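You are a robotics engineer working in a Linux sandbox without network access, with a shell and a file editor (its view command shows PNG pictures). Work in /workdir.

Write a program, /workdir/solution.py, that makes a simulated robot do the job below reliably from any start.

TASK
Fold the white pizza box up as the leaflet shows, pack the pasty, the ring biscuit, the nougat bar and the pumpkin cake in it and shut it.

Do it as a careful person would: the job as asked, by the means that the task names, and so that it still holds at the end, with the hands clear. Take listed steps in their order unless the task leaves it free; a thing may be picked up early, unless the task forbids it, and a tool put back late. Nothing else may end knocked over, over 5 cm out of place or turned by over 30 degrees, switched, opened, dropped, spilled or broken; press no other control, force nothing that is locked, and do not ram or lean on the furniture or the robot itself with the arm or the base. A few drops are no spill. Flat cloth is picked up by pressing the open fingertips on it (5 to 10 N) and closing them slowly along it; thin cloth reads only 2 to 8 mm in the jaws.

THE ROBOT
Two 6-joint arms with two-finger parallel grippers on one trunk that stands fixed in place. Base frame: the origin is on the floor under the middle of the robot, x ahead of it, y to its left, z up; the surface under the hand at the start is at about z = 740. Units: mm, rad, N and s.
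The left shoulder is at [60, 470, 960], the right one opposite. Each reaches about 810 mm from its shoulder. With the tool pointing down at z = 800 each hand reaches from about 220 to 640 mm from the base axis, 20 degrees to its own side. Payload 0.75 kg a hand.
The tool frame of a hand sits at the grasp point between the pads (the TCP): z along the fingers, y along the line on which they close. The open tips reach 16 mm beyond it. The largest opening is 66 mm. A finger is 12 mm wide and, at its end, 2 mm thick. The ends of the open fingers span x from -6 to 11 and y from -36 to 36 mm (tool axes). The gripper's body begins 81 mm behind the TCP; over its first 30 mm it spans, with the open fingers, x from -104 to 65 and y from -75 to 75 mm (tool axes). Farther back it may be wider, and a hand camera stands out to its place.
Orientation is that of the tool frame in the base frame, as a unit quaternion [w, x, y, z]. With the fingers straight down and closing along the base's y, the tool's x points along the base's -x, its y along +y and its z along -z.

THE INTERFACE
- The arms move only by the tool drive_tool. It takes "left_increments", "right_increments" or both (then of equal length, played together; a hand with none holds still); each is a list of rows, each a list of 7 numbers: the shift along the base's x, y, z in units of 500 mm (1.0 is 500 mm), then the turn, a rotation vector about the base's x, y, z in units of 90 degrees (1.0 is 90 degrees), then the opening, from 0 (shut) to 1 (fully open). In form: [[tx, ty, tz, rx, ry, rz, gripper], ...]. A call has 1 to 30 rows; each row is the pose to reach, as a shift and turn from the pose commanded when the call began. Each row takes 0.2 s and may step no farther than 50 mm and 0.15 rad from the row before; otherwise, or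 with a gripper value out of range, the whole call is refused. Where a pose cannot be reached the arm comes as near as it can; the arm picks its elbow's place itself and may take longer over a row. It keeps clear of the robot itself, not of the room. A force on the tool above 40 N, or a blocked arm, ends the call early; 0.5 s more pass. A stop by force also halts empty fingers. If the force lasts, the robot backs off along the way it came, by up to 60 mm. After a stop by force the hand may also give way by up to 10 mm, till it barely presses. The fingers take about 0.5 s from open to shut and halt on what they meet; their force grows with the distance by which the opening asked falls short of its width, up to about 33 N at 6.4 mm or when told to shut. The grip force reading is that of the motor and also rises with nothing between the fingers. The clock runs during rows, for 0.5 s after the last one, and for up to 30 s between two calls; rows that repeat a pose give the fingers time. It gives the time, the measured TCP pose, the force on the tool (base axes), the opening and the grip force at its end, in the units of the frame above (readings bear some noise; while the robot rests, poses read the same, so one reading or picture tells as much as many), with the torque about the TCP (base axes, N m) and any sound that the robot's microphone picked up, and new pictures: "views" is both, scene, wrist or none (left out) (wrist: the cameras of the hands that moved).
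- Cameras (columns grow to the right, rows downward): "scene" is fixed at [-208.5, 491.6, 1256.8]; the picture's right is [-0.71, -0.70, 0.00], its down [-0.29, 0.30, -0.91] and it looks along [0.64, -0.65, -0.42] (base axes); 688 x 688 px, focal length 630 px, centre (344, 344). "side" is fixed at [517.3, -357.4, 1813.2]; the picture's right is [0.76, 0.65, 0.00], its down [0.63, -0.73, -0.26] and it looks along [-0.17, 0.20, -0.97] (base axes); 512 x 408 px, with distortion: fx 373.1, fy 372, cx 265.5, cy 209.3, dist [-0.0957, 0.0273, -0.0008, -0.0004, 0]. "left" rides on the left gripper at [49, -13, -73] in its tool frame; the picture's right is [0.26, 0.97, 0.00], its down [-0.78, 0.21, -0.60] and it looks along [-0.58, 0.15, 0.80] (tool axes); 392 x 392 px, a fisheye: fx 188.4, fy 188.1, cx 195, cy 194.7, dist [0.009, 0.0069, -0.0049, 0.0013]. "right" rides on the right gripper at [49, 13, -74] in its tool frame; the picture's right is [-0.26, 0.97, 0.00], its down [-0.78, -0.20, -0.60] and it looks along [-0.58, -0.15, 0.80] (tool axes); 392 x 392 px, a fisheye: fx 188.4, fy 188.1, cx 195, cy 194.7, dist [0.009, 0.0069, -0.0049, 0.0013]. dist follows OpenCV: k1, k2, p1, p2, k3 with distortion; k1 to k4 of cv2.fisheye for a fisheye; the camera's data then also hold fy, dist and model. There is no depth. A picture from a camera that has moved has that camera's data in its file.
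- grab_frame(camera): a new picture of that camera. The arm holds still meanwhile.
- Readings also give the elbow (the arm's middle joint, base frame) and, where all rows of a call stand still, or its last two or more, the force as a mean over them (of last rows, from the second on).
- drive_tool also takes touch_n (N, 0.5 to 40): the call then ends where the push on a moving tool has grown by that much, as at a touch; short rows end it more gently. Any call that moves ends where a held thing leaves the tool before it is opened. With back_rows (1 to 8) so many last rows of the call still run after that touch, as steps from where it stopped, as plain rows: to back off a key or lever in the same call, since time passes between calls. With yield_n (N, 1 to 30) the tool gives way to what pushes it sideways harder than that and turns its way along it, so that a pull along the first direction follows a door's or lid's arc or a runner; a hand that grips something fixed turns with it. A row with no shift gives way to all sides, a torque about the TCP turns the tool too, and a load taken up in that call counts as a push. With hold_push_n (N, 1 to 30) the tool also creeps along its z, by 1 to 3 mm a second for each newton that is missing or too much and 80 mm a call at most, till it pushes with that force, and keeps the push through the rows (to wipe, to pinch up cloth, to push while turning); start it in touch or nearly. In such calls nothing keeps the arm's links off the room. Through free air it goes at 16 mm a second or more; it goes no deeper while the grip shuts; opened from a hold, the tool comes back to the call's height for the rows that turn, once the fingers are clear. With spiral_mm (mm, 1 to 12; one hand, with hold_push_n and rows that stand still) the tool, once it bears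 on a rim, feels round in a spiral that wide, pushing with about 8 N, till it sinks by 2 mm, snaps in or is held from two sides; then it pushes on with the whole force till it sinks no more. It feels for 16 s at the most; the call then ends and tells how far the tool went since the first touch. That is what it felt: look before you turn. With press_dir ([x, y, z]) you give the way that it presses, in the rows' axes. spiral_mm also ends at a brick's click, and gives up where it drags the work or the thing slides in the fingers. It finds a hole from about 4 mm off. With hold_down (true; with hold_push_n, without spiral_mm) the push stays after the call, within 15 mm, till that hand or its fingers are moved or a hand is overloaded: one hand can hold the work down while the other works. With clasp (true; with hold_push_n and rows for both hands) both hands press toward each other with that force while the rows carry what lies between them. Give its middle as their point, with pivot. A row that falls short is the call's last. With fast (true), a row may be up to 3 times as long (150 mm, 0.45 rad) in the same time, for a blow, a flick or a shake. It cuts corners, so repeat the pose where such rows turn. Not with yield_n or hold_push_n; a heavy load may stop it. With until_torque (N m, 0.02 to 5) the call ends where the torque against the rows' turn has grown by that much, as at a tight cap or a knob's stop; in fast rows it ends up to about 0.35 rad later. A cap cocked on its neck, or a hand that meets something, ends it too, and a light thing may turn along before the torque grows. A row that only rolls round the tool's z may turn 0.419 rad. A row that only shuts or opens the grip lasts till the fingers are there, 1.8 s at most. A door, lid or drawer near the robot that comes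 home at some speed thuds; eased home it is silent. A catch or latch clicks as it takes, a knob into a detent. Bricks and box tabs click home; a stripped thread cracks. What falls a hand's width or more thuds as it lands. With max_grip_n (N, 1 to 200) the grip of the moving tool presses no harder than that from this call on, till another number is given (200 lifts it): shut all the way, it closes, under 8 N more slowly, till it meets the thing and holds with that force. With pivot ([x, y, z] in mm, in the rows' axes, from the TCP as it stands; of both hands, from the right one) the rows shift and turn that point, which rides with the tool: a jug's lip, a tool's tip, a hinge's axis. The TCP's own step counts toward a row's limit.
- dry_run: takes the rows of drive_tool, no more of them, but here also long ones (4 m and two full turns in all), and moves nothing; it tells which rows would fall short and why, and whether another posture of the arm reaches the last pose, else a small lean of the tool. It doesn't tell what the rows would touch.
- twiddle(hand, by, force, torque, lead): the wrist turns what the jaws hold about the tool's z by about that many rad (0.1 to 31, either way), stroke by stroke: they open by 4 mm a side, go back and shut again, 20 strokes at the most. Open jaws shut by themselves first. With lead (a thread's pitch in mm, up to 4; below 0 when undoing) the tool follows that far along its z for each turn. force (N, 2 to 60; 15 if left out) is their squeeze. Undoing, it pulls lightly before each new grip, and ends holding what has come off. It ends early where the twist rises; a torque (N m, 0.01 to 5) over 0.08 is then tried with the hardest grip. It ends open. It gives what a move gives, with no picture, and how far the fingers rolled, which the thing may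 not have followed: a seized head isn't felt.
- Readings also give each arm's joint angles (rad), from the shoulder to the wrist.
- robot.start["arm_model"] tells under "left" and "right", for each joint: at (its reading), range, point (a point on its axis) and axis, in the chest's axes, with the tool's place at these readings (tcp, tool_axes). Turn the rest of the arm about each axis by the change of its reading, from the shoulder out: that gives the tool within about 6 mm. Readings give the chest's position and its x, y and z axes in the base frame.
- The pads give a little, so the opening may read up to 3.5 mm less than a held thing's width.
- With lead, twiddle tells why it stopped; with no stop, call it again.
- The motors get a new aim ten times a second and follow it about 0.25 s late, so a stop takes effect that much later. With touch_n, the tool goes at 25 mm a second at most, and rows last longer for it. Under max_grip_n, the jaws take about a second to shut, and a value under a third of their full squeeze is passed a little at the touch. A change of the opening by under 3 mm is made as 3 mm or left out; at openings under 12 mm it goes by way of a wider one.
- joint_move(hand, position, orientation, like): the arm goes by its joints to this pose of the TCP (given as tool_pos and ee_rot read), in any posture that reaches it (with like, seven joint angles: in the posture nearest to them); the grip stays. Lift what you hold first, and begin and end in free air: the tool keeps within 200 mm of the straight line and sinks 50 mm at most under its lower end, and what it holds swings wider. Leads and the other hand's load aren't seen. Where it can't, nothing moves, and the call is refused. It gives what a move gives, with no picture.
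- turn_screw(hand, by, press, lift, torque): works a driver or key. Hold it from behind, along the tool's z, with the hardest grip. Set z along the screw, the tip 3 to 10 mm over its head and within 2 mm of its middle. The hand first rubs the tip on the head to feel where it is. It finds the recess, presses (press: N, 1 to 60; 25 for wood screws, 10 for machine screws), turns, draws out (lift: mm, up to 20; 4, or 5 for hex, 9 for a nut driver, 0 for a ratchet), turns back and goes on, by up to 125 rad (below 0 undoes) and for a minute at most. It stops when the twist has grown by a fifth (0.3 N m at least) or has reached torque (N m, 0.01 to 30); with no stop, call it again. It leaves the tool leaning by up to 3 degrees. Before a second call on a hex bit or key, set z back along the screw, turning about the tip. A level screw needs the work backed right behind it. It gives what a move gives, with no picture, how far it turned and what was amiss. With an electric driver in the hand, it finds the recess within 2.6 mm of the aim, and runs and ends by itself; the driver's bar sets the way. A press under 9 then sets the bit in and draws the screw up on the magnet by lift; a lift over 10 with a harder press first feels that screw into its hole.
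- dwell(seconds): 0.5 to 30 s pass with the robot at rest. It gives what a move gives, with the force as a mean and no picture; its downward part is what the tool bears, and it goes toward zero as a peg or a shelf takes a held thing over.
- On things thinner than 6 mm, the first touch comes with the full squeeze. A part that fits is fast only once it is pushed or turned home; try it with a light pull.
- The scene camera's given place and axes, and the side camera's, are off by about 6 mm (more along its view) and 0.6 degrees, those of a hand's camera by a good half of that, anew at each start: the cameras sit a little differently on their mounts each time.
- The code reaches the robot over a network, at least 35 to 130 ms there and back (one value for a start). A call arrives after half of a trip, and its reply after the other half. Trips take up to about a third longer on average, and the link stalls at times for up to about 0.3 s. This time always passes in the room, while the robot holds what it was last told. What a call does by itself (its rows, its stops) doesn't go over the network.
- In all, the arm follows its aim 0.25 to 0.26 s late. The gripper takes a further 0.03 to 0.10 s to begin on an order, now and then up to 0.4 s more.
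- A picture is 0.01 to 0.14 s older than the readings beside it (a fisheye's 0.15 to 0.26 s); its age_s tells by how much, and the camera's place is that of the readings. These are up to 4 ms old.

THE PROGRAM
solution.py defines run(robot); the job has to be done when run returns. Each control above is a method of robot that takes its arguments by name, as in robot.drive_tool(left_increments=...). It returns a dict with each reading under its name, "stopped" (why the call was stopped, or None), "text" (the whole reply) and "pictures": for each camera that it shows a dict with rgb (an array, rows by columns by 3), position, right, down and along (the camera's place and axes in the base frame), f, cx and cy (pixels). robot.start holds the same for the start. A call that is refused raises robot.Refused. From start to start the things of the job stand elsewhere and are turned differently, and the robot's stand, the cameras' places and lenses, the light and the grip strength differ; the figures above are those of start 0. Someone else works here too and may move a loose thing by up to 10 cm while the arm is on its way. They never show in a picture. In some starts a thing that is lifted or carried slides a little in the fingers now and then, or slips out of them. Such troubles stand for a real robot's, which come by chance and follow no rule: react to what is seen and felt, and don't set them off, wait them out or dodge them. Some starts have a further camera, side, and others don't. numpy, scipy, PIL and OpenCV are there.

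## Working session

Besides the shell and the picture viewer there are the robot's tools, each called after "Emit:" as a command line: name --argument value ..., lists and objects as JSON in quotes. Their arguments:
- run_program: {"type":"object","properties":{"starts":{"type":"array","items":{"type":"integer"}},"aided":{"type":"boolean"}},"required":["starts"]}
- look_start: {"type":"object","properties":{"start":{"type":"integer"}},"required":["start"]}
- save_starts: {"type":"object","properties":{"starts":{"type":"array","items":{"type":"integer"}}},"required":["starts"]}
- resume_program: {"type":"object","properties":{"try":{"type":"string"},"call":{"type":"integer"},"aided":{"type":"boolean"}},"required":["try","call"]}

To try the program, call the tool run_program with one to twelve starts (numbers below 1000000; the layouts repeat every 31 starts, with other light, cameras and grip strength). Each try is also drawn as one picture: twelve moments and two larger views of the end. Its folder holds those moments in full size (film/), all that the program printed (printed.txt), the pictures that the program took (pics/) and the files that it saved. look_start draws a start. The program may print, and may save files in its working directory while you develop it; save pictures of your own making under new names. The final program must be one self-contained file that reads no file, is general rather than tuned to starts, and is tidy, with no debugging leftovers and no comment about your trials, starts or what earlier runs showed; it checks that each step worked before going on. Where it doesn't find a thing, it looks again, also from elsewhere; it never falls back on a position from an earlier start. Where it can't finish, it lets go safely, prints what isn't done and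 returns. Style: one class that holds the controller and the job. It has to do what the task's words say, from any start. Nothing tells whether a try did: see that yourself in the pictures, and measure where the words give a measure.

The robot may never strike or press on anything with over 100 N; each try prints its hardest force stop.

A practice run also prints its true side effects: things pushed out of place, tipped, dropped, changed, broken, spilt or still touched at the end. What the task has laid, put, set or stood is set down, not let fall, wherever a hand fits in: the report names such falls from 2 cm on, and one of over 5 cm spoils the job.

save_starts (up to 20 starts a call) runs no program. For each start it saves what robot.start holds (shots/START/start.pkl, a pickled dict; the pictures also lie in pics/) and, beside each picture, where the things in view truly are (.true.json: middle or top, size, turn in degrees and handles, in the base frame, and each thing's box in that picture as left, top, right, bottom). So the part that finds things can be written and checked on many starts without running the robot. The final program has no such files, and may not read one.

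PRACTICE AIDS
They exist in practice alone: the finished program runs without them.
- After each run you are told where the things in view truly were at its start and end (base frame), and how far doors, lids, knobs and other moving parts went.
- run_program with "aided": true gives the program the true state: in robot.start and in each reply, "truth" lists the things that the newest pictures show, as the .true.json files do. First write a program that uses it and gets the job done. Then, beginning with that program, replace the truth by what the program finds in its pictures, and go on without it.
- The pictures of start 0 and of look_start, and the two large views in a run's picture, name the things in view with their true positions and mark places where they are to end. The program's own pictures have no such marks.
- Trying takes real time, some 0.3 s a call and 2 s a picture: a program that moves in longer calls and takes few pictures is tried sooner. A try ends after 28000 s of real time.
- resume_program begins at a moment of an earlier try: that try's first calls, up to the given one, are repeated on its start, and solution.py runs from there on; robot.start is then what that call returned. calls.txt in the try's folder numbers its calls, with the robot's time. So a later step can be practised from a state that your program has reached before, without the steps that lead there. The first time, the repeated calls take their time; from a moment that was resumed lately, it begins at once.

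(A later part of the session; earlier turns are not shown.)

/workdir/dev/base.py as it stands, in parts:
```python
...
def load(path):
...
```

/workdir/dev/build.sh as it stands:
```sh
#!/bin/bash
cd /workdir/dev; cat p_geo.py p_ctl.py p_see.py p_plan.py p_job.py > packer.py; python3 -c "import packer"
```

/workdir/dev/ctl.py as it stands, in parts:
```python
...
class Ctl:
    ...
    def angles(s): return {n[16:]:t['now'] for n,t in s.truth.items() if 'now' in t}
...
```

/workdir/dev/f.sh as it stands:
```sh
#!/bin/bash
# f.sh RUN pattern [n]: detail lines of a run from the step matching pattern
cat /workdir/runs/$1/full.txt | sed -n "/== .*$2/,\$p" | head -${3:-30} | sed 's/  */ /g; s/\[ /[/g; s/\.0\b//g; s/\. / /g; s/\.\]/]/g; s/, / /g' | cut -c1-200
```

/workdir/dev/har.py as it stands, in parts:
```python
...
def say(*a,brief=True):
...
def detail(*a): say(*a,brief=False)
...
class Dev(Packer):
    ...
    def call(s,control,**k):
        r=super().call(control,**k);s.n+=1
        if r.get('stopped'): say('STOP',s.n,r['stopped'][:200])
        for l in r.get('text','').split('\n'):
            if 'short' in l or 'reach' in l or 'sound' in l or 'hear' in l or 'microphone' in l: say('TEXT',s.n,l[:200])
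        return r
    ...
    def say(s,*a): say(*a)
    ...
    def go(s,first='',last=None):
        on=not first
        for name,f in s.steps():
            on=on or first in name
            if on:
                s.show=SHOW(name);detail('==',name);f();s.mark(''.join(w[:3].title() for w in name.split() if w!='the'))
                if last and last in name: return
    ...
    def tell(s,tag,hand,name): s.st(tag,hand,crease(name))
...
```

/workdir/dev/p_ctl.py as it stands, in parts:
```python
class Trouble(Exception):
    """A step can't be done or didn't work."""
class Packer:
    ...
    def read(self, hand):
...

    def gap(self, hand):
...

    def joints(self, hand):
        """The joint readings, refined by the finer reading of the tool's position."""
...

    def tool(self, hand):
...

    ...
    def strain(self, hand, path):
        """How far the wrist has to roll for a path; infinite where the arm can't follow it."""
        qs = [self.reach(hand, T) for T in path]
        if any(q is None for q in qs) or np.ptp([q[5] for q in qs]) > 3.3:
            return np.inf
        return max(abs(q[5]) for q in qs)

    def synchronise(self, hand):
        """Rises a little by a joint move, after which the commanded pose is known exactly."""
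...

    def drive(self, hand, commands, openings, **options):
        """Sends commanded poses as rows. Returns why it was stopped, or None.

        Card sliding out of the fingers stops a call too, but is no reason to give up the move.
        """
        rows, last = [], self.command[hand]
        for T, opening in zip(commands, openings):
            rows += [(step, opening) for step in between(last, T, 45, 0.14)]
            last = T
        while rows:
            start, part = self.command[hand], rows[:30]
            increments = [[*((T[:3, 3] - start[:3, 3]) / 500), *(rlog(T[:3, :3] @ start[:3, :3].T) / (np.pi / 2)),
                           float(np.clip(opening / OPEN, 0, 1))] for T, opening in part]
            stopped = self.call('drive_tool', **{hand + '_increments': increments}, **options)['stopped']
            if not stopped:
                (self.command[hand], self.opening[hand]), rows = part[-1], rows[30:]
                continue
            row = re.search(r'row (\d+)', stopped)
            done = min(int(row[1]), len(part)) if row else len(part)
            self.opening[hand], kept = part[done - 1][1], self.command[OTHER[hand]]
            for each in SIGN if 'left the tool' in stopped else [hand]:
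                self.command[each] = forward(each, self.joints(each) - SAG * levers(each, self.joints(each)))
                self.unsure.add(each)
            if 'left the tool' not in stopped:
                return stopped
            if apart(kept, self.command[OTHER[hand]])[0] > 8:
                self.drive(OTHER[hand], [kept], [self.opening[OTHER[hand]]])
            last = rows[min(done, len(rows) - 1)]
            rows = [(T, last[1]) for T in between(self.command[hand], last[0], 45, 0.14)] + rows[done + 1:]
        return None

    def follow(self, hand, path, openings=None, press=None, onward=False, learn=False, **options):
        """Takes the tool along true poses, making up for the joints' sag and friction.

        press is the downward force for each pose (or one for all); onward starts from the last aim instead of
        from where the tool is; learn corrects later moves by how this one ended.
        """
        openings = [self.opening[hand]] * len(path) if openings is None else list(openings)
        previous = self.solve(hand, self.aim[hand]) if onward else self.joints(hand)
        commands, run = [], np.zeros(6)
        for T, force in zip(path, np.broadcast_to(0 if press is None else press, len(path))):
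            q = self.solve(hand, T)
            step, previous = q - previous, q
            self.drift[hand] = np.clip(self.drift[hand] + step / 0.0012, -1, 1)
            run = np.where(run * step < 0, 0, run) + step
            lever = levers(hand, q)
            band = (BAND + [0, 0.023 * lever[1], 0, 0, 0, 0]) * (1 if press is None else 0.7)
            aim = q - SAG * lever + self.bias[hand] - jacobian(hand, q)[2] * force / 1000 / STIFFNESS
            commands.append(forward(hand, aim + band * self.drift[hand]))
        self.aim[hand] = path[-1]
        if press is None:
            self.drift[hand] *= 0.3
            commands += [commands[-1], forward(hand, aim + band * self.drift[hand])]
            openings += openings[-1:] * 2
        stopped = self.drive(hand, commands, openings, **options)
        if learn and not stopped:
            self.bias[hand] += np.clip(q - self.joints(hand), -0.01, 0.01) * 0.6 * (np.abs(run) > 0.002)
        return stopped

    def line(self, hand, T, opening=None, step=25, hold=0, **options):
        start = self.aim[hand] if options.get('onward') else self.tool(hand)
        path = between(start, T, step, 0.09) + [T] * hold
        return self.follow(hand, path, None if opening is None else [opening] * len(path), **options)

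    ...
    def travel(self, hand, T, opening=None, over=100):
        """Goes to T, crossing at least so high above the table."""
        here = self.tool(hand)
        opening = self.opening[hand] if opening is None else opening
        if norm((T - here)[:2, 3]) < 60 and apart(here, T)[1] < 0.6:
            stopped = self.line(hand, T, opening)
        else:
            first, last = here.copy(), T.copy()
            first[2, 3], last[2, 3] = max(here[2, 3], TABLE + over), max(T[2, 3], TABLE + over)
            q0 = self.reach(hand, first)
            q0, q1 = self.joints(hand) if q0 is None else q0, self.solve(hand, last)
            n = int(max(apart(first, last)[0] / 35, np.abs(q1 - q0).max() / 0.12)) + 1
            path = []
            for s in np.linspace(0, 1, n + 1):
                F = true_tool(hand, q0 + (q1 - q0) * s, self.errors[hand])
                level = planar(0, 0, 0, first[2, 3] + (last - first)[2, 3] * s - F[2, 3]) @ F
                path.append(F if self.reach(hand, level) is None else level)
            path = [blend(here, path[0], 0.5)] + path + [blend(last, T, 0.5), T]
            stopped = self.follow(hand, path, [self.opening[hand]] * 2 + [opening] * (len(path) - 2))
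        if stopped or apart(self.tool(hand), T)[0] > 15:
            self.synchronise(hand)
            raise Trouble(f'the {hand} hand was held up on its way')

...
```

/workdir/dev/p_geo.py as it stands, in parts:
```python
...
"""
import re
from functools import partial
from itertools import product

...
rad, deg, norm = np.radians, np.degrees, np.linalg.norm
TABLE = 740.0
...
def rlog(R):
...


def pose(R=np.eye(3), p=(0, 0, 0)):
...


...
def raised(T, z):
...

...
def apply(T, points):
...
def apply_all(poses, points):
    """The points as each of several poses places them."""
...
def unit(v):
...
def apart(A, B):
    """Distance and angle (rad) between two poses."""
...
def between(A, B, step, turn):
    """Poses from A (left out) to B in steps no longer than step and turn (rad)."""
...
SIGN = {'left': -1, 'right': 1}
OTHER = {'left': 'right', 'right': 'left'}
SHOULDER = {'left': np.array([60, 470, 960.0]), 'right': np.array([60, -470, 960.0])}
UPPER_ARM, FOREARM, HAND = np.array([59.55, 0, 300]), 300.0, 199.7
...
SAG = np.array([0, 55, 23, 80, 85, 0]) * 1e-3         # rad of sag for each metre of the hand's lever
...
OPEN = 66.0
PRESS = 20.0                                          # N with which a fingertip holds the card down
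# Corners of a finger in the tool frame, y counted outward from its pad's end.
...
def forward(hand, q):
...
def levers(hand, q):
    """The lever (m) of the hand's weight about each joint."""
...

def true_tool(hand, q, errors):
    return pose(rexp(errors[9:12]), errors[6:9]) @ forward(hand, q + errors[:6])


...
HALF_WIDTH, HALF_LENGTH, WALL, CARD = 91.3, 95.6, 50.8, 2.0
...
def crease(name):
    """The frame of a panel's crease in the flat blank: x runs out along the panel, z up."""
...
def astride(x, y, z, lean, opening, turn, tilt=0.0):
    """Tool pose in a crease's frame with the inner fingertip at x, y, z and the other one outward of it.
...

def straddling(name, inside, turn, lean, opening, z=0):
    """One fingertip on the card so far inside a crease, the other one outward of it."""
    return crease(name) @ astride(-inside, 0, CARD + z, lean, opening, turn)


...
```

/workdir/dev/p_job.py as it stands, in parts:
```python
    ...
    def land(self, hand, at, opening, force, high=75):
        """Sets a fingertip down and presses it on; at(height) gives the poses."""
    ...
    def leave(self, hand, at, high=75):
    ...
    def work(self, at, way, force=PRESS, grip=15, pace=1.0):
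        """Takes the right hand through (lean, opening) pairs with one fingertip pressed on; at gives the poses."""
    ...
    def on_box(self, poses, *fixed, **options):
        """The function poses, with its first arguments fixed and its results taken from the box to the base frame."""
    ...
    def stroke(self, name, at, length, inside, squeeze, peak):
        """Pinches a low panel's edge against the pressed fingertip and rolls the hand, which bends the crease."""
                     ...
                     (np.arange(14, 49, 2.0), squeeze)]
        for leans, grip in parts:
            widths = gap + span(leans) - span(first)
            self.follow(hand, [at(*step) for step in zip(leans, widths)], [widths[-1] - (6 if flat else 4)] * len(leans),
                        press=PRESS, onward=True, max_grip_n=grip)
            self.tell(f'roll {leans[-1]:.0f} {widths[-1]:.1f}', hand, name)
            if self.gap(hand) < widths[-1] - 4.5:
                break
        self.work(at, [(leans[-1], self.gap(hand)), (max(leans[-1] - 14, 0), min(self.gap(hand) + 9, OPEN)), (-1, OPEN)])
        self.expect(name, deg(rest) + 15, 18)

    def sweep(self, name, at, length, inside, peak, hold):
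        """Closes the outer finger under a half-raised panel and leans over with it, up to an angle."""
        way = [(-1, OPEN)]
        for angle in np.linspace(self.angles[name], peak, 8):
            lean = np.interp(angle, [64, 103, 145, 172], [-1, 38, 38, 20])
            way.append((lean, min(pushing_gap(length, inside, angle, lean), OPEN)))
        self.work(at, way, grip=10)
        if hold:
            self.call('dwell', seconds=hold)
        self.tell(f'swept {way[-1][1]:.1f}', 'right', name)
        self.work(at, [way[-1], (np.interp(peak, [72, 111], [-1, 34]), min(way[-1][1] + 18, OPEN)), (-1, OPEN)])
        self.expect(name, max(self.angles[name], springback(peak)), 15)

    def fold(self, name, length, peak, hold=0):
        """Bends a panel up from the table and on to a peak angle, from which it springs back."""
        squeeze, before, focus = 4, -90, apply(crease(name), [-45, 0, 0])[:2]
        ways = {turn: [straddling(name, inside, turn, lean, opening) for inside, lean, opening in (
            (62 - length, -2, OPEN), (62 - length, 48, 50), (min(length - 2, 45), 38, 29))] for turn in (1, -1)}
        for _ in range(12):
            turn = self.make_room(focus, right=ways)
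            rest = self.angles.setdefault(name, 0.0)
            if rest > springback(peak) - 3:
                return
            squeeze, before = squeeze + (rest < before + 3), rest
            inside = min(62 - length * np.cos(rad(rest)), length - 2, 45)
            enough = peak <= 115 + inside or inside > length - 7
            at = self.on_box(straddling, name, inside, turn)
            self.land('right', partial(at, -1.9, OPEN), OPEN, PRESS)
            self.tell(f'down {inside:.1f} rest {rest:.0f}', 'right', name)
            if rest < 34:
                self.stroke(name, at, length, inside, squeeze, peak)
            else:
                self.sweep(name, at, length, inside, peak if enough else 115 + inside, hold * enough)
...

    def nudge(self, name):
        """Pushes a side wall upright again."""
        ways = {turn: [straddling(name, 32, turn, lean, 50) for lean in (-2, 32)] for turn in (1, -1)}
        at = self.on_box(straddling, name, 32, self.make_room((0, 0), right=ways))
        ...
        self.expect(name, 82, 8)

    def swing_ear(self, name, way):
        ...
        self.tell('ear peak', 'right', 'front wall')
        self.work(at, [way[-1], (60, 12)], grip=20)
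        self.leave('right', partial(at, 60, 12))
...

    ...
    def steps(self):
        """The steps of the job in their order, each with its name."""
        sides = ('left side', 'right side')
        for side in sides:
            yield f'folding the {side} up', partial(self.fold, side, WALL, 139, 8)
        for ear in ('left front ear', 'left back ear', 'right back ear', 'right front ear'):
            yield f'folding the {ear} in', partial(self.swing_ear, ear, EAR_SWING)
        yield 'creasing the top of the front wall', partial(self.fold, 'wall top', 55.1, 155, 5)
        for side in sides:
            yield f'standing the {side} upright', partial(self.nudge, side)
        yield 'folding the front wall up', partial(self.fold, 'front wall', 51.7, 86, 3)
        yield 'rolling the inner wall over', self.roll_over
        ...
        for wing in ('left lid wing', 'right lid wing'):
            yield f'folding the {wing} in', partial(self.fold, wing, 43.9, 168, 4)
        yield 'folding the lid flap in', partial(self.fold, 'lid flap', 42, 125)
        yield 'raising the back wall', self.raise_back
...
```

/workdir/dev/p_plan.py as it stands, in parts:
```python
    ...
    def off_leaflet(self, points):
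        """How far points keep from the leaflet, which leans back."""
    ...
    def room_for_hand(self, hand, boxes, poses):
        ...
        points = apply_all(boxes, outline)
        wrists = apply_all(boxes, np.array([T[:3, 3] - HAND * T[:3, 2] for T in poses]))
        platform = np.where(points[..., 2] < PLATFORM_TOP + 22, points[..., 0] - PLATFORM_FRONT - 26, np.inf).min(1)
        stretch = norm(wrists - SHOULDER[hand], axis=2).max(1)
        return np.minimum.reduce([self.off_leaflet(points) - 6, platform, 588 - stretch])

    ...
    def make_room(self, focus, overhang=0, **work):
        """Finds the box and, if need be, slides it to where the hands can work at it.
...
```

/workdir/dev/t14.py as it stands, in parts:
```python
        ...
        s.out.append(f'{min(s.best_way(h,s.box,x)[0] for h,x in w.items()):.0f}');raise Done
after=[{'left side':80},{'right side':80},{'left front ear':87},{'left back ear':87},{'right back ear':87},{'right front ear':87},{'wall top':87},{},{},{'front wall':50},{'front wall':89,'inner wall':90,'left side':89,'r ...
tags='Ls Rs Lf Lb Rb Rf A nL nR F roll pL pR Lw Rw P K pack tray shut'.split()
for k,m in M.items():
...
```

```bash
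cd /workdir; dev/f.sh 091_start30 "front wall up" 62 | cut -c1-170 | sed 's/Ls.*box/box/'; echo; dev/f.sh 091_start13 "rolling" 30 | cut -c1-170 | sed 's/Ls.*box/box/'
```

```text
== folding the front wall up
down 10.3 rest 0 [-10.2 1.2 2.7] [54.6 1.2 0.5] g 64.8 0.1 F [7 6 17] box [377.2 -270.8] -24
close 62 [-10.3 1.1 2.8] [51.5 0.9 1.1] g 61.8 8.6 F [6 7 16] box [377.1 -270.8] -24
roll 12 61.5 [-10.6 1.1 3.2] [49 0.9 15.7] g 60.9 8.3 F [6 6 17] box [377.2 -270.8] -24
roll 48 57.6 [-8.9 1 3.9] [27 0.8 43.8] g 53.7 3.3 F [3 2 22] box [377.2 -270.8] -24
STOP 374 stopped in row 2 (right hand): the force on the tool passed its limit at 40 N (the readings are from after the stop); the commanded pose is now the measured one
down 13 rest 19 [-12.1 0 2.8] [53.3 0.4 0.8] g 65.4 0.2 F [6 6 15] box [375.2 -271.5] -24
close 59.7 [-11.8 -0.1 2.7] [44.2 0.2 0.9] g 56.1 2.1 F [5 4 17] box [375.2 -271.6] -24
roll 48 51 [-12.6 0.3 3.5] [17.4 0.3 36.3] g 44.4 0 F [4 1 21] box [375.2 -271.8] -24
move [374 -272 -25] [380 -196 0] left side
# FolFroWalUp 405 t943 Ls79 Rs75 Lf84 Rf87 F42 A72 B0
== rolling the inner wall over
down [-28 -43.9 2.8] [37.1 -43.6 1.7] g 65.1 0.1 F [5 6 14] box [379 -195.8] 0
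held [-29.3 -43.9 3.6] [8.3 -44 41.1] g 53.1 0 F [0 -1 23] box [379 -195.8] 0
-48 64 [-0.4 0.7 0 ] [-49.1 49.4 69.2] [7.7 40.7 36.7] g 66 0.2 F [-1 1 4] box [379 -195.9] 0
-48 52 [-0.7 1.3 0 ] [-49.1 49.4 62.4] [7.4 41.1 29.3] g 66 0 F [-0 1 10] box [379 -195.9] 0
-48 46 [-1 2 0] [-49.1 49.2 57.2] [7.4 41 24.1] g 66 0.5 F [-0 1 17] box [379 -195.9] 0
-48 42 [-1.4 2.5 0 ] [-48.6 49.1 55.6] [7.7 40.9 22.2] g 66 0 F [1 -2 20] box [379 -195.9] 0
-48 38 [-2.1 2.5 0 ] [-48.7 48.7 54.2] [7.6 40.3 20.7] g 66 0.3 F [-4 11 26] box [379 -195.9] 0
-47 33 [-2.6 3 0 ] [-48.5 49 53.4] [4.1 41.3 21.8] g 61.8 4.3 F [-5 12 28] box [379 -195.9] 0
-43 27 [-3.3 4.6 0 ] [-48.2 48.8 52.4] [1.1 41.5 22.4] g 58.2 12.5 F [-1 6 30] box [379 -195.9] 0
-37 22 [-4 6.8 0 ] [-46.2 49.1 51.7] [1.5 41.8 22.1] g 56.7 16.2 F [2 -6 15] box [379 -195.9] 0
-30 18 [-4.8 8.9 0 ] [-38.7 49.1 52.1] [1.6 42.8 26.3] g 48.3 15.5 F [2 -7 15] box [379 -195.9] 0
-25 15 [-5.5 10.6 0 ] [-32.8 49.3 52 ] [1.6 43.9 29.7] g 41.4 14.9 F [0 -2 17] box [379 -195.9] 0
-23 14 [-6.3 11.6 0 ] [-27.9 48.7 52.5] [1.5 43.9 33.4] g 35.4 14 F [2 -6 15] box [379 -195.9] 0
upright [-38.5 -43.9 2.7] [9.5 -44.6 2.6] g 48 14.6 F [-4 -8 14] box [383 -203.9] 2
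left away [-38.3 -43.6 2.8] [9.7 -44.4 2.3] g 48 14.1 F [-4 -5 15] box [383 -203.6] 2
a 29 [-37.6 -43.2 2.8] [10.1 -43.8 2.2] g 47.7 19.1 F [-5 -8 7] box [383.2 -200.6] 1
a 23 [-37.5 -43.2 2.9] [10.2 -43.8 2.3] g 47.7 19.1 F [-6 -8 7] box [383.2 -198.8] 1
a 18 [-37.5 -43.4 2.7] [10.2 -44 2.1] g 47.7 18.3 F [-6 -8 8] box [383 -196.6] 1
a 14 [-37.5 -43.4 2.8] [10.2 -44 2.2] g 47.7 18.2 F [-6 -8 6] box [383 -194.2] 1
r 0 [-37.3 -43.6 2.7] [9.5 -44 2.6] g 46.8 23.6 F [5 7 2] box [380 -202.4] 0
r -3 [-37.8 -43.9 4.8] [9.2 -44.4 2.3] g 47.1 23.3 F [-6 -6 2] box [381.2 -204.2] 1
r -6 [-38.5 -43.5 7.3] [8.3 -44.2 2.3] g 47.1 23.5 F [-6 -5 2] box [381 -203.8] 1
r 0 [-36.2 -43.4 2.8] [10.3 -43.8 2.7] g 46.5 22.1 F [6 7 3] box [381 -204.6] 1
r 5 [-36.2 -43.2 2.9] [10.4 -43.4 6.8] g 46.8 22.9 F [5 6 2] box [381.4 -204 ] 0
r 10 [-36.1 -43.4 2.8] [10 -43.7 10.8] g 46.8 23.3 F [6 4 2] box [381 -204.4] 0
r 0 [-33.7 -43.5 7.8] [13.1 -43.6 8.2] g 46.8 23.4 F [-6 -6 8] box [381.6 -206.4] 0
r -6 [-32.7 -43.7 11.5] [13.9 -44 7 ] g 46.8 23.7 F [-5 -5 5] box [381.8 -206.8] 0
r 0 [-29.7 -43.7 6.7] [16.5 -43.8 7 ] g 46.2 21.3 F [6 7 2] box [382 -207.2] 0
r 5 [-23.6 -43.7 3 ] [20.1 -43.8 6.9] g 43.8 24.8 F [5 4 0] box [380.8 -214.6] 0
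r 10 [-23.6 -43.8 3.1] [19 -44.1 10.5] g 43.2 23.2 F [4 4 2] box [381.4 -214.4] 0
r 0 [-19.3 -43.7 5.4] [23.3 -44 5.8] g 42.6 22.4 F [-4 -4 3] box [381 -217.8] 0
TROUBLE 454 the tabs of the inner wall did not click ['roll_over' 'click']

== rolling the inner wall over
move [418 -240 20] [410 -196 0] right side
down [-31.5 -44.9 1.6] [33.3 -44.5 0.5] g 64.8 0 F [10 9 15] box [411 -197.4] 0
held [-32.9 -45.2 2.8] [7.2 -45.1 42.9] g 56.8 0 F [2 -1 23] box [410 -198.2] 0
-48 64 [-0.3 2.2 0 ] [-51.2 48.5 72.1] [5.1 39.6 38.9] g 66 0 F [-1 0 4] box [410 -198.4] 0
-48 52 [-0.2 3.4 0 ] [-49.3 49.3 61.6] [6.9 40.7 28.1] g 66 0.1 F [-1 -0 8] box [410 -198.4] 0
-48 46 [0.1 4.8 0 ] [-49.4 49.4 57.1] [6.5 41.4 22.9] g 66 0.2 F [2 -6 14] box [410 -198.4] 0
-48 42 [0.6 5.7 0 ] [-48.7 49.7 54.6] [7.3 41.5 20.5] g 66 0.5 F [3 -10 16] box [410 -198.4] 0
-48 38 [0.9 5.9 0 ] [-48.1 49.7 52.1] [7.9 41.5 18.1] g 66 0.2 F [-4 3 21] box [410 -198.4] 0
-47 33 [1.2 6.5 0 ] [-47.7 49.5 50.8] [4.5 41.7 18.9] g 61.6 5.1 F [-6 7 25] box [410 -198.4] 0
-43 27 [1.4 8.4 0 ] [-46.5 49.5 48.9] [0 42.3 20.1] g 55.2 10.7 F [-2 -2 22] box [410 -198.4] 0
-37 22 [1 9.9 0 ] [-40.3 48.2 48 ] [-0 41.9 22.6] g 48 17.4 F [-2 -5 14] box [410 -198.4] 0
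-30 18 [0 11.5 0 ] [-33.7 47.2 48.3] [0 41.8 26.7] g 40.4 16.4 F [-1 -3 13] box [410 -198.4] 0
-25 15 [-1.3 12 0 ] [-28.1 46.5 48 ] [-0.2 41.9 29.9] g 33.6 14.7 F [0 -5 11] box [410 -198.4] 0
STOP 422 stopped in row 2 (left hand): the held thing left the tool; the commanded pose is now the measured one
-23 14 [-2.1 9.3 0 ] [-17.6 47.2 34.1] [7.9 43.3 18.8] g 30 2.7 F [1 -2 6] box [409.8 -198 ] 0
upright [-32.3 -44.9 1.7] [6.1 -44.2 2 ] g 38.4 0.1 F [-2 0 14] box [408.4 -196.6] -1
left away [-32.5 -45.1 1.6] [6.3 -44.5 1.8] g 38.8 0.2 F [-2 1 16] box [408.2 -196.6] -1
a 29 [-28.9 -44.7 1.6] [1.9 -44.1 1.5] g 30.8 5.2 F [-8 -5 8] box [408.6 -195.6] -1
a 23 [-22.8 -44.8 1.6] [2.3 -44.4 1.4] g 25.2 4.8 F [-8 -7 9] box [408.8 -197.6] -1
a 18 [-22 -45.3 1.7] [2 -44.9 1.5] g 24 18.6 F [-8 -8 9] box [409.4 -196.6] -1
a 14 [-22 -45.2 1.8] [1.6 -44.8 1.6] g 23.6 18.5 F [-7 -8 9] box [410 -195.6] -1
r 0 [-5.3 -44.5 1.6] [1.9 -44.4 1.6] g 7.2 16.6 F [5 6 0] box [410 -202.6] -1
r -3 [-5.4 -44.4 1.7] [1.8 -44.4 1.4] g 7.2 17.3 F [-6 -8 4] box [411.6 -198.2] 0
r -6 [-5.6 -44.5 2 ] [1.5 -44.4 1.3] g 7.2 16.8 F [-6 -6 5] box [411.2 -197.2] -1
r 0 [-5.3 -44.3 1.2] [1.9 -44.2 1.2] g 7.2 17.2 F [6 5 5] box [411.4 -197.2] -1
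r 5 [-5.3 -44.1 1.3] [2.3 -44 1.9] g 7.6 18.8 F [5 5 4] box [411.4 -197.2] -1
r 10 [-5.5 -44.6 3.4] [4 -44.4 5 ] g 9.6 24.5 F [6 5 5] box [411 -197.4] -1
r 0 [-5.7 -44.7 1.7] [1.5 -44.6 1.7] g 7.2 17.1 F [-6 -6 4] box [411 -198.2] -1
r -6 [-5.5 -44.6 2.3] [1.7 -44.5 1.6] g 7.2 16.9 F [-6 -7 5] box [411.4 -197.8] -1
```

```bash
cd /workdir; for r in 091_start30 091_start13; do dev/f.sh $r "rolling" 20 | sed -E 's/^(.{8}).* g ([0-9. ]+)F \[[^]]*\]/\1 g \2/; s/box.*//'; done; ls runs | grep -E "^(068|069|070|071|072)"; grep -v "^MARK" runs/071_start1/out.txt | sed 's/  */ /g; s/\[ /[/g; s/\.0\b//g; s/\. / /g; s/\.\]/]/g; s/, / /g' | cut -c1-150 | head -24
```

```text
== rolling the inner wall over
down [-2 g 65.1 0.1  Ls79 Rs75 Lf84 Rf87 F42 A72 B0 
held [-2 g 53.1 0  Ls80 Rs77 Lf108 Rf113 F92 A65 B0 
-48 64 [ g 66 0.2  Ls82 Rs79 Lf111 Rf117 F92 A69 B1 
-48 52 [ g 66 0  Ls84 Rs82 Lf112 Rf120 F92 A67 B12 
-48 46 [ g 66 0.5  Ls84 Rs84 Lf112 Rf120 F92 A58 B29 
-48 42 [ g 66 0  Ls84 Rs84 Lf111 Rf120 F92 A54 B36 
-48 38 [ g 66 0.3  Ls85 Rs85 Lf111 Rf120 F92 A54 B38 
-47 33 [ g 61.8 4.3  Ls85 Rs86 Lf111 Rf121 F92 A53 B40 
-43 27 [ g 58.2 12.5  Ls85 Rs86 Lf111 Rf120 F92 A51 B44 
-37 22 [ g 56.7 16.2  Ls86 Rs87 Lf110 Rf120 F92 A49 B47 
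-30 18 [ g 48.3 15.5  Ls86 Rs88 Lf110 Rf121 F91 A54 B43 
-25 15 [ g 41.4 14.9  Ls88 Rs89 Lf111 Rf121 F91 A58 B40 
-23 14 [ g 35.4 14  Ls88 Rs90 Lf111 Rf122 F91 A63 B36 
upright  g 48 14.6  Ls90 Rs90 Lf89 Rf89 F75 A90 B16 
left awa g 48 14.1  Ls90 Rs90 Lf89 Rf89 F74 A84 B24 
a 29 [-3 g 47.7 19.1  Ls89 Rs89 Lf89 Rf89 F74 A80 B29 
a 23 [-3 g 47.7 19.1  Ls89 Rs89 Lf89 Rf89 F74 A80 B29 
a 18 [-3 g 47.7 18.3  Ls89 Rs89 Lf89 Rf89 F74 A79 B30 
a 14 [-3 g 47.7 18.2  Ls89 Rs89 Lf89 Rf89 F74 A79 B30 
== rolling the inner wall over
move [418 -240 20] [410 -196 0] right side
down [-3 g 64.8 0  Ls80 Rs79 Lf83 Rf89 F48 A70 B0 
held [-3 g 56.8 0  Ls81 Rs81 Lf108 Rf108 F92 A67 B0 
-48 64 [ g 66 0  Ls81 Rs81 Lf109 Rf110 F92 A67 B1 
-48 52 [ g 66 0.1  Ls84 Rs84 Lf111 Rf112 F92 A70 B9 
-48 46 [ g 66 0.2  Ls85 Rs85 Lf111 Rf112 F92 A65 B21 
-48 42 [ g 66 0.5  Ls85 Rs85 Lf110 Rf111 F92 A60 B30 
-48 38 [ g 66 0.2  Ls86 Rs86 Lf110 Rf111 F92 A54 B40 
-47 33 [ g 61.6 5.1  Ls86 Rs86 Lf109 Rf110 F91 A50 B46 
-43 27 [ g 55.2 10.7  Ls86 Rs86 Lf108 Rf109 F91 A45 B55 
-37 22 [ g 48 17.4  Ls87 Rs87 Lf107 Rf108 F91 A39 B66 
-30 18 [ g 40.4 16.4  Ls88 Rs88 Lf106 Rf107 F91 A40 B67 
-25 15 [ g 33.6 14.7  Ls89 Rs90 Lf105 Rf106 F91 A44 B68 
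STOP 422 stopped in row 2 (left hand): the held thing left the tool; the commanded pose is now the measured one
-23 14 [ g 30 2.7  Ls91 Rs91 Lf90 Rf91 F90 A100 B52 
upright  g 38.4 0.1  Ls91 Rs91 Lf90 Rf90 F90 A99 B52 
left awa g 38.8 0.2  Ls91 Rs90 Lf90 Rf90 F89 A98 B51 
a 29 [-2 g 30.8 5.2  Ls91 Rs90 Lf90 Rf90 F89 A98 B55 
a 23 [-2 g 25.2 4.8  Ls91 Rs90 Lf90 Rf90 F89 A98 B62 
068_start1
069_start1
070_start1
071_start1
072_start1
down [-31.9 -45.4 2.6] [33.1 -45.1 1.3] g 65 0 F [5 4 11] Ls83 Rs82 Lf87 Rf87 F48 A74 B0 box [378 -238.4] -3
held [-33 -45.8 3.4] [7.2 -45.7 43.2] g 56.6 0 F [4 0 22] Ls84 Rs83 Lf108 Rf107 F92 A70 B0 box [377 -239.4] -3
-48 64 [0.3 -0.5 0 ] [-45.8 49 66 ] [11.3 40.6 34.3] g 65.9 0 F [-2 6 3] Ls84 Rs83 Lf109 Rf108 F92 A70 B1 box [376.6 -239.4] -3
-48 52 [0.1 0.7 0 ] [-49.1 48 60.2] [7.7 39.2 27.8] g 65.9 0 F [-4 10 10] Ls84 Rs84 Lf109 Rf108 F92 A63 B18 box [376.6 -239.4] -3
-48 46 [-0.3 1.7 0 ] [-48.5 47.5 54 ] [8 39.3 21.2] g 65.9 0.4 F [1 -2 14] Ls84 Rs84 Lf108 Rf107 F92 A50 B40 box [376.6 -239.6] -3
-48 42 [-0.6 2.6 0 ] [-48.1 47.3 52.4] [8.4 39.3 19.5] g 65.9 0 F [-1 2 20] Ls84 Rs84 Lf108 Rf107 F92 A47 B46 box [376.4 -239.6] -3
-48 38 [-1.1 2.7 0 ] [-47.4 47.2 50.2] [9.1 39.1 17.4] g 65.9 0.4 F [-3 9 23] Ls85 Rs85 Lf107 Rf106 F92 A43 B54 box [376.4 -239.6] -3
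-47 33 [-1.5 3.3 0 ] [-47.1 47.1 48.7] [4.8 39.6 18 ] g 60.8 1.8 F [-2 8 25] Ls85 Rs85 Lf106 Rf105 F92 A41 B59 box [376.4 -239.6] -3
-43 27 [-1.7 5.1 0 ] [-45.7 47.5 45.7] [0.5 40.7 17.8] g 54.4 7.4 F [2 -2 18] Ls86 Rs86 Lf104 Rf104 F91 A36 B69 box [376.4 -239.6] -3
-37 22 [-2.1 5.4 0 ] [-35.9 47.3 37.4] [1.8 41.4 15 ] g 44.2 0.2 F [2 -5 2] Ls88 Rs88 Lf97 Rf97 F91 A53 B69 box [376.4 -239.6] -3
-30 18 [-1.3 3.2 0 ] [-24.7 49.9 19.1] [7.7 45.2 1 ] g 37.4 0.7 F [3 -8 4] Ls90 Rs90 Lf92 Rf92 F90 A93 B60 box [376 -239.4] -3
-25 15 [-0.3 2.8 0 ] [-24.4 50.1 17.9] [3.4 46.3 2.1] g 32.3 2.8 F [-1 -1 7] Ls90 Rs90 Lf91 Rf91 F90 A99 B54 box [375.8 -239 ] -3
-23 14 [0.9 3.3 0 ] [-24.4 50.3 17.7] [2 46.7 2.4] g 30.7 3.8 F [-0 -4 7] Ls90 Rs90 Lf90 Rf90 F90 A100 B54 box [375.6 -239 ] -3
slid [-33.2 -45.9 3.3] [9.4 -46.6 46.3] g 60.5 0 F [6 6 -1] Ls90 Rs90 Lf90 Rf90 F90 A100 B54 box [375 -239] -4
upright [-32.8 -45.6 3 ] [4 -44.6 3.2] g 36.8 0 F [-4 -2 15] Ls90 Rs90 Lf90 Rf90 F89 A98 B60 box [373 -238.6] -5
left away [-33 -45.4 2.7] [4.1 -44.3 2.8] g 37.1 0.1 F [-4 -2 15] Ls90 Rs90 Lf90 Rf90 F89 A95 B52 box [373 -238.6] -5
STOP 247 stopped in row 3 (right hand): the held thing left the tool; the commanded pose is now the measured one
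a 29 [-24.6 -45.4 2.6] [6.1 -44.5 2.4] g 30.7 1 F [-5 -3 12] Ls90 Rs90 Lf90 Rf90 F89 A98 B61 box [373 -241] -5
STOP 249 stopped in row 3 (right hand): the held thing left the tool; the commanded pose is now the measured one
a 23 [-21.7 -45.3 2.8] [2 -44.6 2.6] g 23.7 24.9 F [-4 -2 12] Ls90 Rs90 Lf90 Rf90 F89 A97 B64 box [373.2 -239.6] -5
a 18 [-21.7 -45.4 2.6] [2 -44.7 2.4] g 23.7 16.2 F [-7 -7 12] Ls90 Rs90 Lf90 Rf90 F89 A97 B65 box [374 -239] -5
a 14 [-21.8 -45.4 2.7] [1.9 -44.8 2.5] g 23.7 15.9 F [-8 -8 14] Ls90 Rs90 Lf90 Rf90 F89 A96 B65 box [375 -237.6] -5
a 11 [-21.5 -45.5 2.7] [2.2 -44.9 2.4] g 23.7 15.9 F [-6 -7 13] Ls90 Rs90 Lf90 Rf90 F89 A96 B65 box [375 -237.6] -5
a 8 [-21.5 -45.2 2.7] [2.2 -44.6 2.4] g 23.7 15.6 F [-4 -7 14] Ls90 Rs90 Lf90 Rf90 F89 A96 B65 box [376 -236.4] -5
```

```bash
cd /workdir; cat > dev/t16.py <<'E'
import sys,pickle; sys.path.insert(0,'/workdir/dev')
from packer import *
np.set_printoptions(precision=2,suppress=True,linewidth=200)
for r in('091_start11','091_start13'):
    L=pickle.load(open(f'runs/{r}/log.pkl','rb'))
    for e in L[-3:]: print(r,e['n'],e['tool']['right'][:3,3].round(),e['q']['right'],e.get('focus'))
E
python3 dev/t16.py; sed -n 64,74p runs/091_start11/calls.txt | cut -c1-200;  sed -n 485,494p runs/091_start13/calls.txt | cut -c1-200; ls runs/091_start11
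```

```text
091_start11 54 [ 331. -351.  991.] [ 0.41 -0.18  2.    0.01  1.31  0.48] None
091_start11 57 [ 392. -296.  916.] [0.48 0.15 1.88 0.   1.11 0.21] [46.3  0. ]
091_start11 59 [ 390. -298.  916.] [0.47 0.14 1.89 0.01 1.1  1.78] [46.3  0. ]
091_start13 466 [ 375. -276.  913.] [ 0.56  0.16  1.87 -0.05  1.14  2.16] [-35.1  -74.24]
091_start13 479 [ 449. -440.  916.] [ 0.09  0.22  1.78 -0.05  1.17  0.12] [  42.1 -237. ]
091_start13 481 [ 448. -440.  911.] [ 0.09  0.22  1.79 -0.05  1.16 -1.45] [  42.1 -237. ]
64 151.3 s drive_tool
65 153.1 s drive_tool
66 154.9 s drive_tool
67 158.4 s drive_tool
68 161.2 s drive_tool
69 162.0 s drive_tool
70 164.3 s drive_tool
71 165.4 s drive_tool
72 166.4 s joint_move
485 1110.8 s drive_tool
486 1112.6 s drive_tool
487 1114.3 s drive_tool
488 1117.5 s drive_tool
489 1120.5 s drive_tool
490 1123.9 s drive_tool
491 1126.0 s drive_tool
492 1129.4 s drive_tool
493 1130.2 s joint_move
calls.txt
film
film.png
full.txt
log.pkl
out.txt
pics
printed.txt
solution.py
states.pkl
```

```bash
cd /workdir
python3 - <<'E'
p='dev/p_ctl.py';s=open(p).read()
a=s.index("    def drive(");b=s.index("    def follow(")
s=s[:a]+'''    def drive(self, hand, commands, openings, **options):
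        """Sends commanded poses as rows.

        Card sliding out of the fingers stops a call too, but is no reason to give up the move.
        """
        rows, last = [], self.command[hand]
        for T, opening in zip(commands, openings):
            rows += [(step, opening) for step in between(last, T, 45, 0.14)]
            last = T
        while rows:
            start, part = self.command[hand], rows[:30]
            increments = [[*((T[:3, 3] - start[:3, 3]) / 500), *(rlog(T[:3, :3] @ start[:3, :3].T) / (np.pi / 2)),
                           float(np.clip(opening / OPEN, 0, 1))] for T, opening in part]
            reply = self.call('drive_tool', **{hand + '_increments': increments}, **options)
            stopped = reply['stopped'] or ('out of reach' if 'out of reach' in reply['text'] else None)
            if not stopped:
                (self.command[hand], self.opening[hand]), rows = part[-1], rows[30:]
                continue
            row = re.search(r'row (\\d+)', stopped)
            done = min(int(row[1]), len(part)) if row else len(part)
            self.opening[hand], kept = part[done - 1][1], self.command[OTHER[hand]]
            for each in SIGN if 'left the tool' in stopped else [hand]:
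                self.command[each] = forward(each, self.joints(each) - SAG * levers(each, self.joints(each)))
                self.unsure.add(each)
            if 'left the tool' not in stopped:
                raise Trouble(f'the {hand} hand was held up')
            if apart(kept, self.command[OTHER[hand]])[0] > 8:
                self.drive(OTHER[hand], [kept], [self.opening[OTHER[hand]]])
            last = rows[min(done, len(rows) - 1)]
            rows = [(T, last[1]) for T in between(self.command[hand], last[0], 45, 0.14)] + rows[done + 1:]

    def escape(self, hand):
        """Lets go and draws the fingers back from wherever they are."""
        opening = min(self.gap(hand) + 10, OPEN)
        if self.tool(hand)[2, 3] < TABLE + 130:
            start = forward(hand, self.joints(hand) - SAG * levers(hand, self.joints(hand)))
            with suppress(Trouble):
                self.drive(hand, [raised(start, 3)] * 3 + [raised(start @ pose(p=[0, 0, -0.7 * d]), 3 + 0.4 * d)
                                                           for d in range(10, 81, 10)], [opening] * 11)
        self.synchronise(hand)

'''+s[b:]
s=s.replace('''        stopped = self.drive(hand, commands, openings, **options)
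        if learn and not stopped:''','''        self.drive(hand, commands, openings, **options)
        if learn:''').replace(" * (np.abs(run) > 0.002)\n        return stopped\n"," * (np.abs(run) > 0.002)\n")
s=s.replace("        return self.follow(hand, path, None if","        self.follow(hand, path, None if").replace("stopped = self.line(hand, T, opening)","self.line(hand, T, opening)").replace("stopped = self.follow(hand, path, [self","self.follow(hand, path, [self")
s=s.replace('''        if stopped or apart(self.tool(hand), T)[0] > 15:
            self.synchronise(hand)
''','''        if apart(self.tool(hand), T)[0] > 15:
''')
s=s.replace("        if any(q is None for q in qs) or np.ptp","        if any(q is None or q[4] < 0.1 for q in qs) or np.ptp")
open(p,'w').write(s)

p='dev/p_geo.py';s=open(p).read()
s=s.replace("import re\n","import re\nfrom contextlib import suppress\n")
s=s.replace('''def true_tool(''','''def wrist_bend(offsets, fingers):
    """The angle between forearm and fingers, for wrists at these offsets from the shoulder."""
    d, level = norm(offsets, axis=-1), unit(offsets * [1, 1, 0])
    pitch = np.arccos(offsets[..., 2] / d) + np.arccos(np.minimum((FOREARM**2 + d**2 - UPPER_ARM @ UPPER_ARM) / (2 * FOREARM * d), 1))
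    return np.arccos(np.clip(np.sin(pitch) * (level * fingers).sum(-1) + np.cos(pitch) * fingers[..., 2], -1, 1))


def true_tool(''')
s=s.replace('''def straddling(name, inside, turn, lean, opening, z=0):
    """One fingertip on the card so far inside a crease, the other one outward of it."""
    return crease(name) @ astride(-inside, 0, CARD + z, lean, opening, turn)''','''def straddling(name, inside, turn, lean, opening, z=0, slant=0):
    """One fingertip on the card so far inside a crease, the other one outward of it."""
    return crease(name) @ astride(slant * max(z - 6, 0) - inside, 0, CARD + z, lean, opening, turn)''')
open(p,'w').write(s)

p='dev/p_plan.py';s=open(p).read()
s=s.replace('''        wrists = apply_all(boxes, np.array([T[:3, 3] - HAND * T[:3, 2] for T in poses]))
''','''        tools = boxes[:, None] @ np.array(poses)
        wrists = tools[..., :3, 3] - HAND * tools[..., :3, 2] - SHOULDER[hand]
''').replace('''        stretch = norm(wrists - SHOULDER[hand], axis=2).max(1)
        return np.minimum.reduce([self.off_leaflet(points) - 6, platform, 588 - stretch])''','''        bent = 150 * (wrist_bend(wrists, tools[..., :3, 2]).min(1) - 0.2)
        return np.minimum.reduce([self.off_leaflet(points) - 6, platform, 588 - norm(wrists, axis=2).max(1), bent])''')
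open(p,'w').write(s)

p='dev/p_job.py';s=open(p).read()
s=s.replace("(max(leans[-1] - 14, 0), min(self.gap(hand) + 9, OPEN)), (-1, OPEN)])","(max(leans[-1] - 14, 0), min(self.gap(hand) + 9, OPEN)), (-1, OPEN)],\n                  EASY)")
s=s.replace("min(way[-1][1] + 18, OPEN)), (-1, OPEN)])","min(way[-1][1] + 18, OPEN)), (-1, OPEN)], EASY)")
s=s.replace("self.work(at, [way[-1], (60, 12)], grip=20)","self.work(at, [way[-1], (60, 12)], EASY, 20)")
a=s.index("    def fold(");b=s.index("    def nudge(")
s=s[:a]+'''    def fold(self, name, length, peak, least, hold=0, squeeze=5):
        """Bends a panel up from the table and on to a peak angle, till it springs back to no less than least."""
        before, focus, swept = -90, apply(crease(name), [-45, 0, 0])[:2], False
        ways = {turn: [straddling(name, 62 - length, turn, lean, 58) for lean in (-2, 14, 22, 30, 38, 48)]
                + [straddling(name, min(length - 2, 45), turn, lean, 29) for lean in (20, 29, 38)] for turn in (1, -1)}
        for _ in range(12):
            turn = self.make_room(focus, right=ways)
            rest = self.angles.setdefault(name, 0.0)
            if rest > least - swept:
                return
            peak += swept * min(1.5 * (least + 1 - rest), 4)
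            squeeze, before = squeeze + (rest < before + 5), rest
            inside = min(62 - length * np.cos(rad(rest)), length - 2, 45)
            swept = rest >= 34 and (peak <= 115 + inside or inside > length - 7)
            at = self.on_box(straddling, name, inside, turn)
            slant = 0.3 * (name == 'front wall' and rest < 10)
            self.land('right', partial(self.on_box(straddling, name, inside, turn, slant=slant), -1.9, OPEN), OPEN, PRESS)
            self.tell(f'down {inside:.1f} rest {rest:.0f}', 'right', name)
            if rest < 34:
                self.stroke(name, at, length, inside, squeeze, peak)
            else:
                self.sweep(name, at, length, inside, peak if swept else 115 + inside, hold * swept)
            self.leave('right', partial(at, -1, OPEN))
        raise Trouble(f'the {name} does not come up')

'''+s[b:]
s=s.replace("for lean in (-2, 32)] for turn","for lean in (-2, 16, 24, 32)] for turn")
s=s.replace("self.fold, side, WALL, 139, 8)","self.fold, side, WALL, 147, 83, 10)").replace("'wall top', 55.1, 155, 5)","'wall top', 55.1, 155, 79, 5, 4)").replace("'front wall', 51.7, 86, 3)","'front wall', 51.7, 86, 40, 3, 4)").replace("wing, 43.9, 168, 4)","wing, 43.9, 168, 89, 4)").replace("'lid flap', 42, 125)","'lid flap', 42, 125, 56)")
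s+='''
    def attempt(self, step):
        """Does a step, beginning it again where it goes wrong."""
        for left in (2, 1, 0):
            try:
                return step()
            except Trouble as trouble:
                self.say('again', self.n, trouble)
                for hand in SIGN:
                    self.escape(hand)
                if not left:
                    raise
'''
open(p,'w').write(s)
p='dev/p_geo.py';s=open(p).read()
s=s.replace("PRESS = 20.0                                          # N with which a fingertip holds the card down","PRESS, EASY = 20.0, 12.0                              # N with which a fingertip holds the card down, or lightly")
open(p,'w').write(s)
p='dev/har.py';s=open(p).read()
s=s.replace("detail('==',name);f();","detail('==',name);s.attempt(f);")
s=s.replace("say('STOP',s.n,r['stopped'][:200])","say('STOP',s.n,r['stopped'][11:].split('(the read')[0].split(';')[0].replace('the force on the tool passed its limit','F').replace('the held thing left the tool','slip'))").replace("say('TEXT',s.n,l[:200])","say('TEXT',s.n,l.replace('out of reach, approached as far as the arm can','')[:130])")
open(p,'w').write(s)
E
dev/build.sh; python3 dev/t14.py | sed -E 's/ [A-Za-z]+:[0-9]+//g'
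```

```text
0 Rs:>390,-244,0l 12 Lw:>350,-316,20f 14 K:>400,-196,5f 30 pack:>310,-88,-5f 4 tray:shut:17 3s
11 Ls:>320,-208,19d 8 Rs:>390,-292,0l 12 roll:>400,-208,0r 16 Lw:>340,-340,15f 13 K:>400,-196,5f 30 pack:>310,-112,25f >320,-100,25f 1 tray:shut:>400,-208,5f 40 4s
13 Ls:>430,-184,17d 8 Lw:>440,-280,20f 14 K:>410,-196,-0f 27 pack:>380,-52,15r 11 tray:shut:>410,-196,0r 32 3s
17 Ls:>340,-196,-6d 18 Rs:>370,-340,30l 3 Lb:>380,-208,-5r 19 Lw:>390,-112,-15r 15 Rw:>370,-196,5f 17 pack:>330,-76,5f 10 tray:shut:26 6s
20 Lw:>440,-136,-15r 14 pack:>330,-76,5l 10 tray:shut:26 1s
23 Lf:>400,-196,-0r 17 Lw:>430,-244,25f 14 K:>400,-196,0f 31 pack:>350,-64,0l 9 tray:shut:>400,-196,0l 38 3s
24 Ls:>420,-100,-34d 34 Lf:>400,-196,5r 22 Lw:>440,-136,-15r 14 pack:>330,-76,5l 10 tray:shut:26 2s
27 Ls:>440,-196,-15d 37 Lf:>400,-196,5r 22 Lw:>440,-136,-15r 14 pack:>330,-76,5l 10 tray:shut:>400,-196,5f 50 3s
29 Ls:>420,-172,19d 9 Lw:>440,-280,20f 14 K:>400,-196,0f 31 pack:>370,-52,10r 13 tray:shut:>400,-196,0r 38 3s
3 Ls:>410,-256,20d -9 nL:>400,-232,-0r 26 Lw:>430,-244,25f 14 K:>400,-196,0f 31 pack:FAIL -inf tray:shut:38 6s
30 Ls:>400,-244,-24d 24 roll:>400,-196,-5r 36 Lw:>450,-160,-20r 14 pack:FAIL -inf tray:shut:>400,-196,5r 50 6s
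7 Ls:>390,-256,-13d 37 roll:>400,-196,-0r 23 Lw:>440,-172,-25r 14 Rw:>400,-196,5r 25 pack:>330,-76,5f 10 tray:shut:26 3s/workdir/dev/packer.py:188: RuntimeWarning: invalid value encountered in arccos
  pitch = np.arccos(offsets[..., 2] / d) + np.arccos(np.minimum((FOREARM**2 + d**2 - UPPER_ARM @ UPPER_ARM) / (2 * FOREARM * d), 1))
```

```bash
cd /workdir; python3 - <<'E'
p='dev/p_geo.py';s=open(p).read()
s=s.replace('''    pitch = np.arccos(offsets[..., 2] / d) + np.arccos(np.minimum((FOREARM**2 + d**2 - UPPER_ARM @ UPPER_ARM) / (2 * FOREARM * d), 1))
''','''    cosine = (FOREARM**2 + d**2 - UPPER_ARM @ UPPER_ARM) / (2 * FOREARM * d)
    pitch = np.arccos(offsets[..., 2] / d) + np.arccos(np.clip(cosine, -1, 1))
''')
open(p,'w').write(s)
p='dev/p_job.py';s=open(p).read()
s=s.replace("sides = ('left side', 'right side')","sides = ('right side', 'left side')")
open(p,'w').write(s)
p='dev/t14.py';s=open(p).read()
s=s.replace("after=[{'left side':80},{'right side':80}","after=[{'right side':85},{'left side':85}").replace("'Ls Rs Lf Lb Rb Rf A nL nR","'Rs Ls Lf Lb Rb Rf A nR nL")
open(p,'w').write(s)
E
dev/build.sh; python3 dev/t14.py | sed -E 's/ [A-Za-z]+:[0-9]+//g; s/Lw:.*//'
```

```text
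0 Rs:>380,-340,-5d 0 roll:>380,-196,-5r 16 
11 Rs:>350,-316,19d FAIL -27 Ls:FAIL -inf Rf:>360,-268,5l 18 roll:>400,-208,0l 16 
13 Ls:>410,-196,0r 36 
17 Rs:>370,-184,-6d >380,-124,-6d 0 Ls:FAIL -13 Lf:>380,-220,-0r 39 nL:>370,-172,-5r 15 
20 
23 Lf:>400,-196,-0r 17 
24 Rs:>420,-100,-34d 50 Lf:>400,-196,5r 22 
27 Rs:>440,-196,-15d 61 Lf:>400,-196,5r 22 
29 Ls:>400,-196,0r 35 
3 Ls:>440,-280,-0r 15 roll:>400,-196,-0r 23 
30 Rs:>400,-244,-24d 27 roll:>400,-196,-5r 36 
7 Rs:>400,-268,-13d 20 roll:>400,-196,-0r 23 
```

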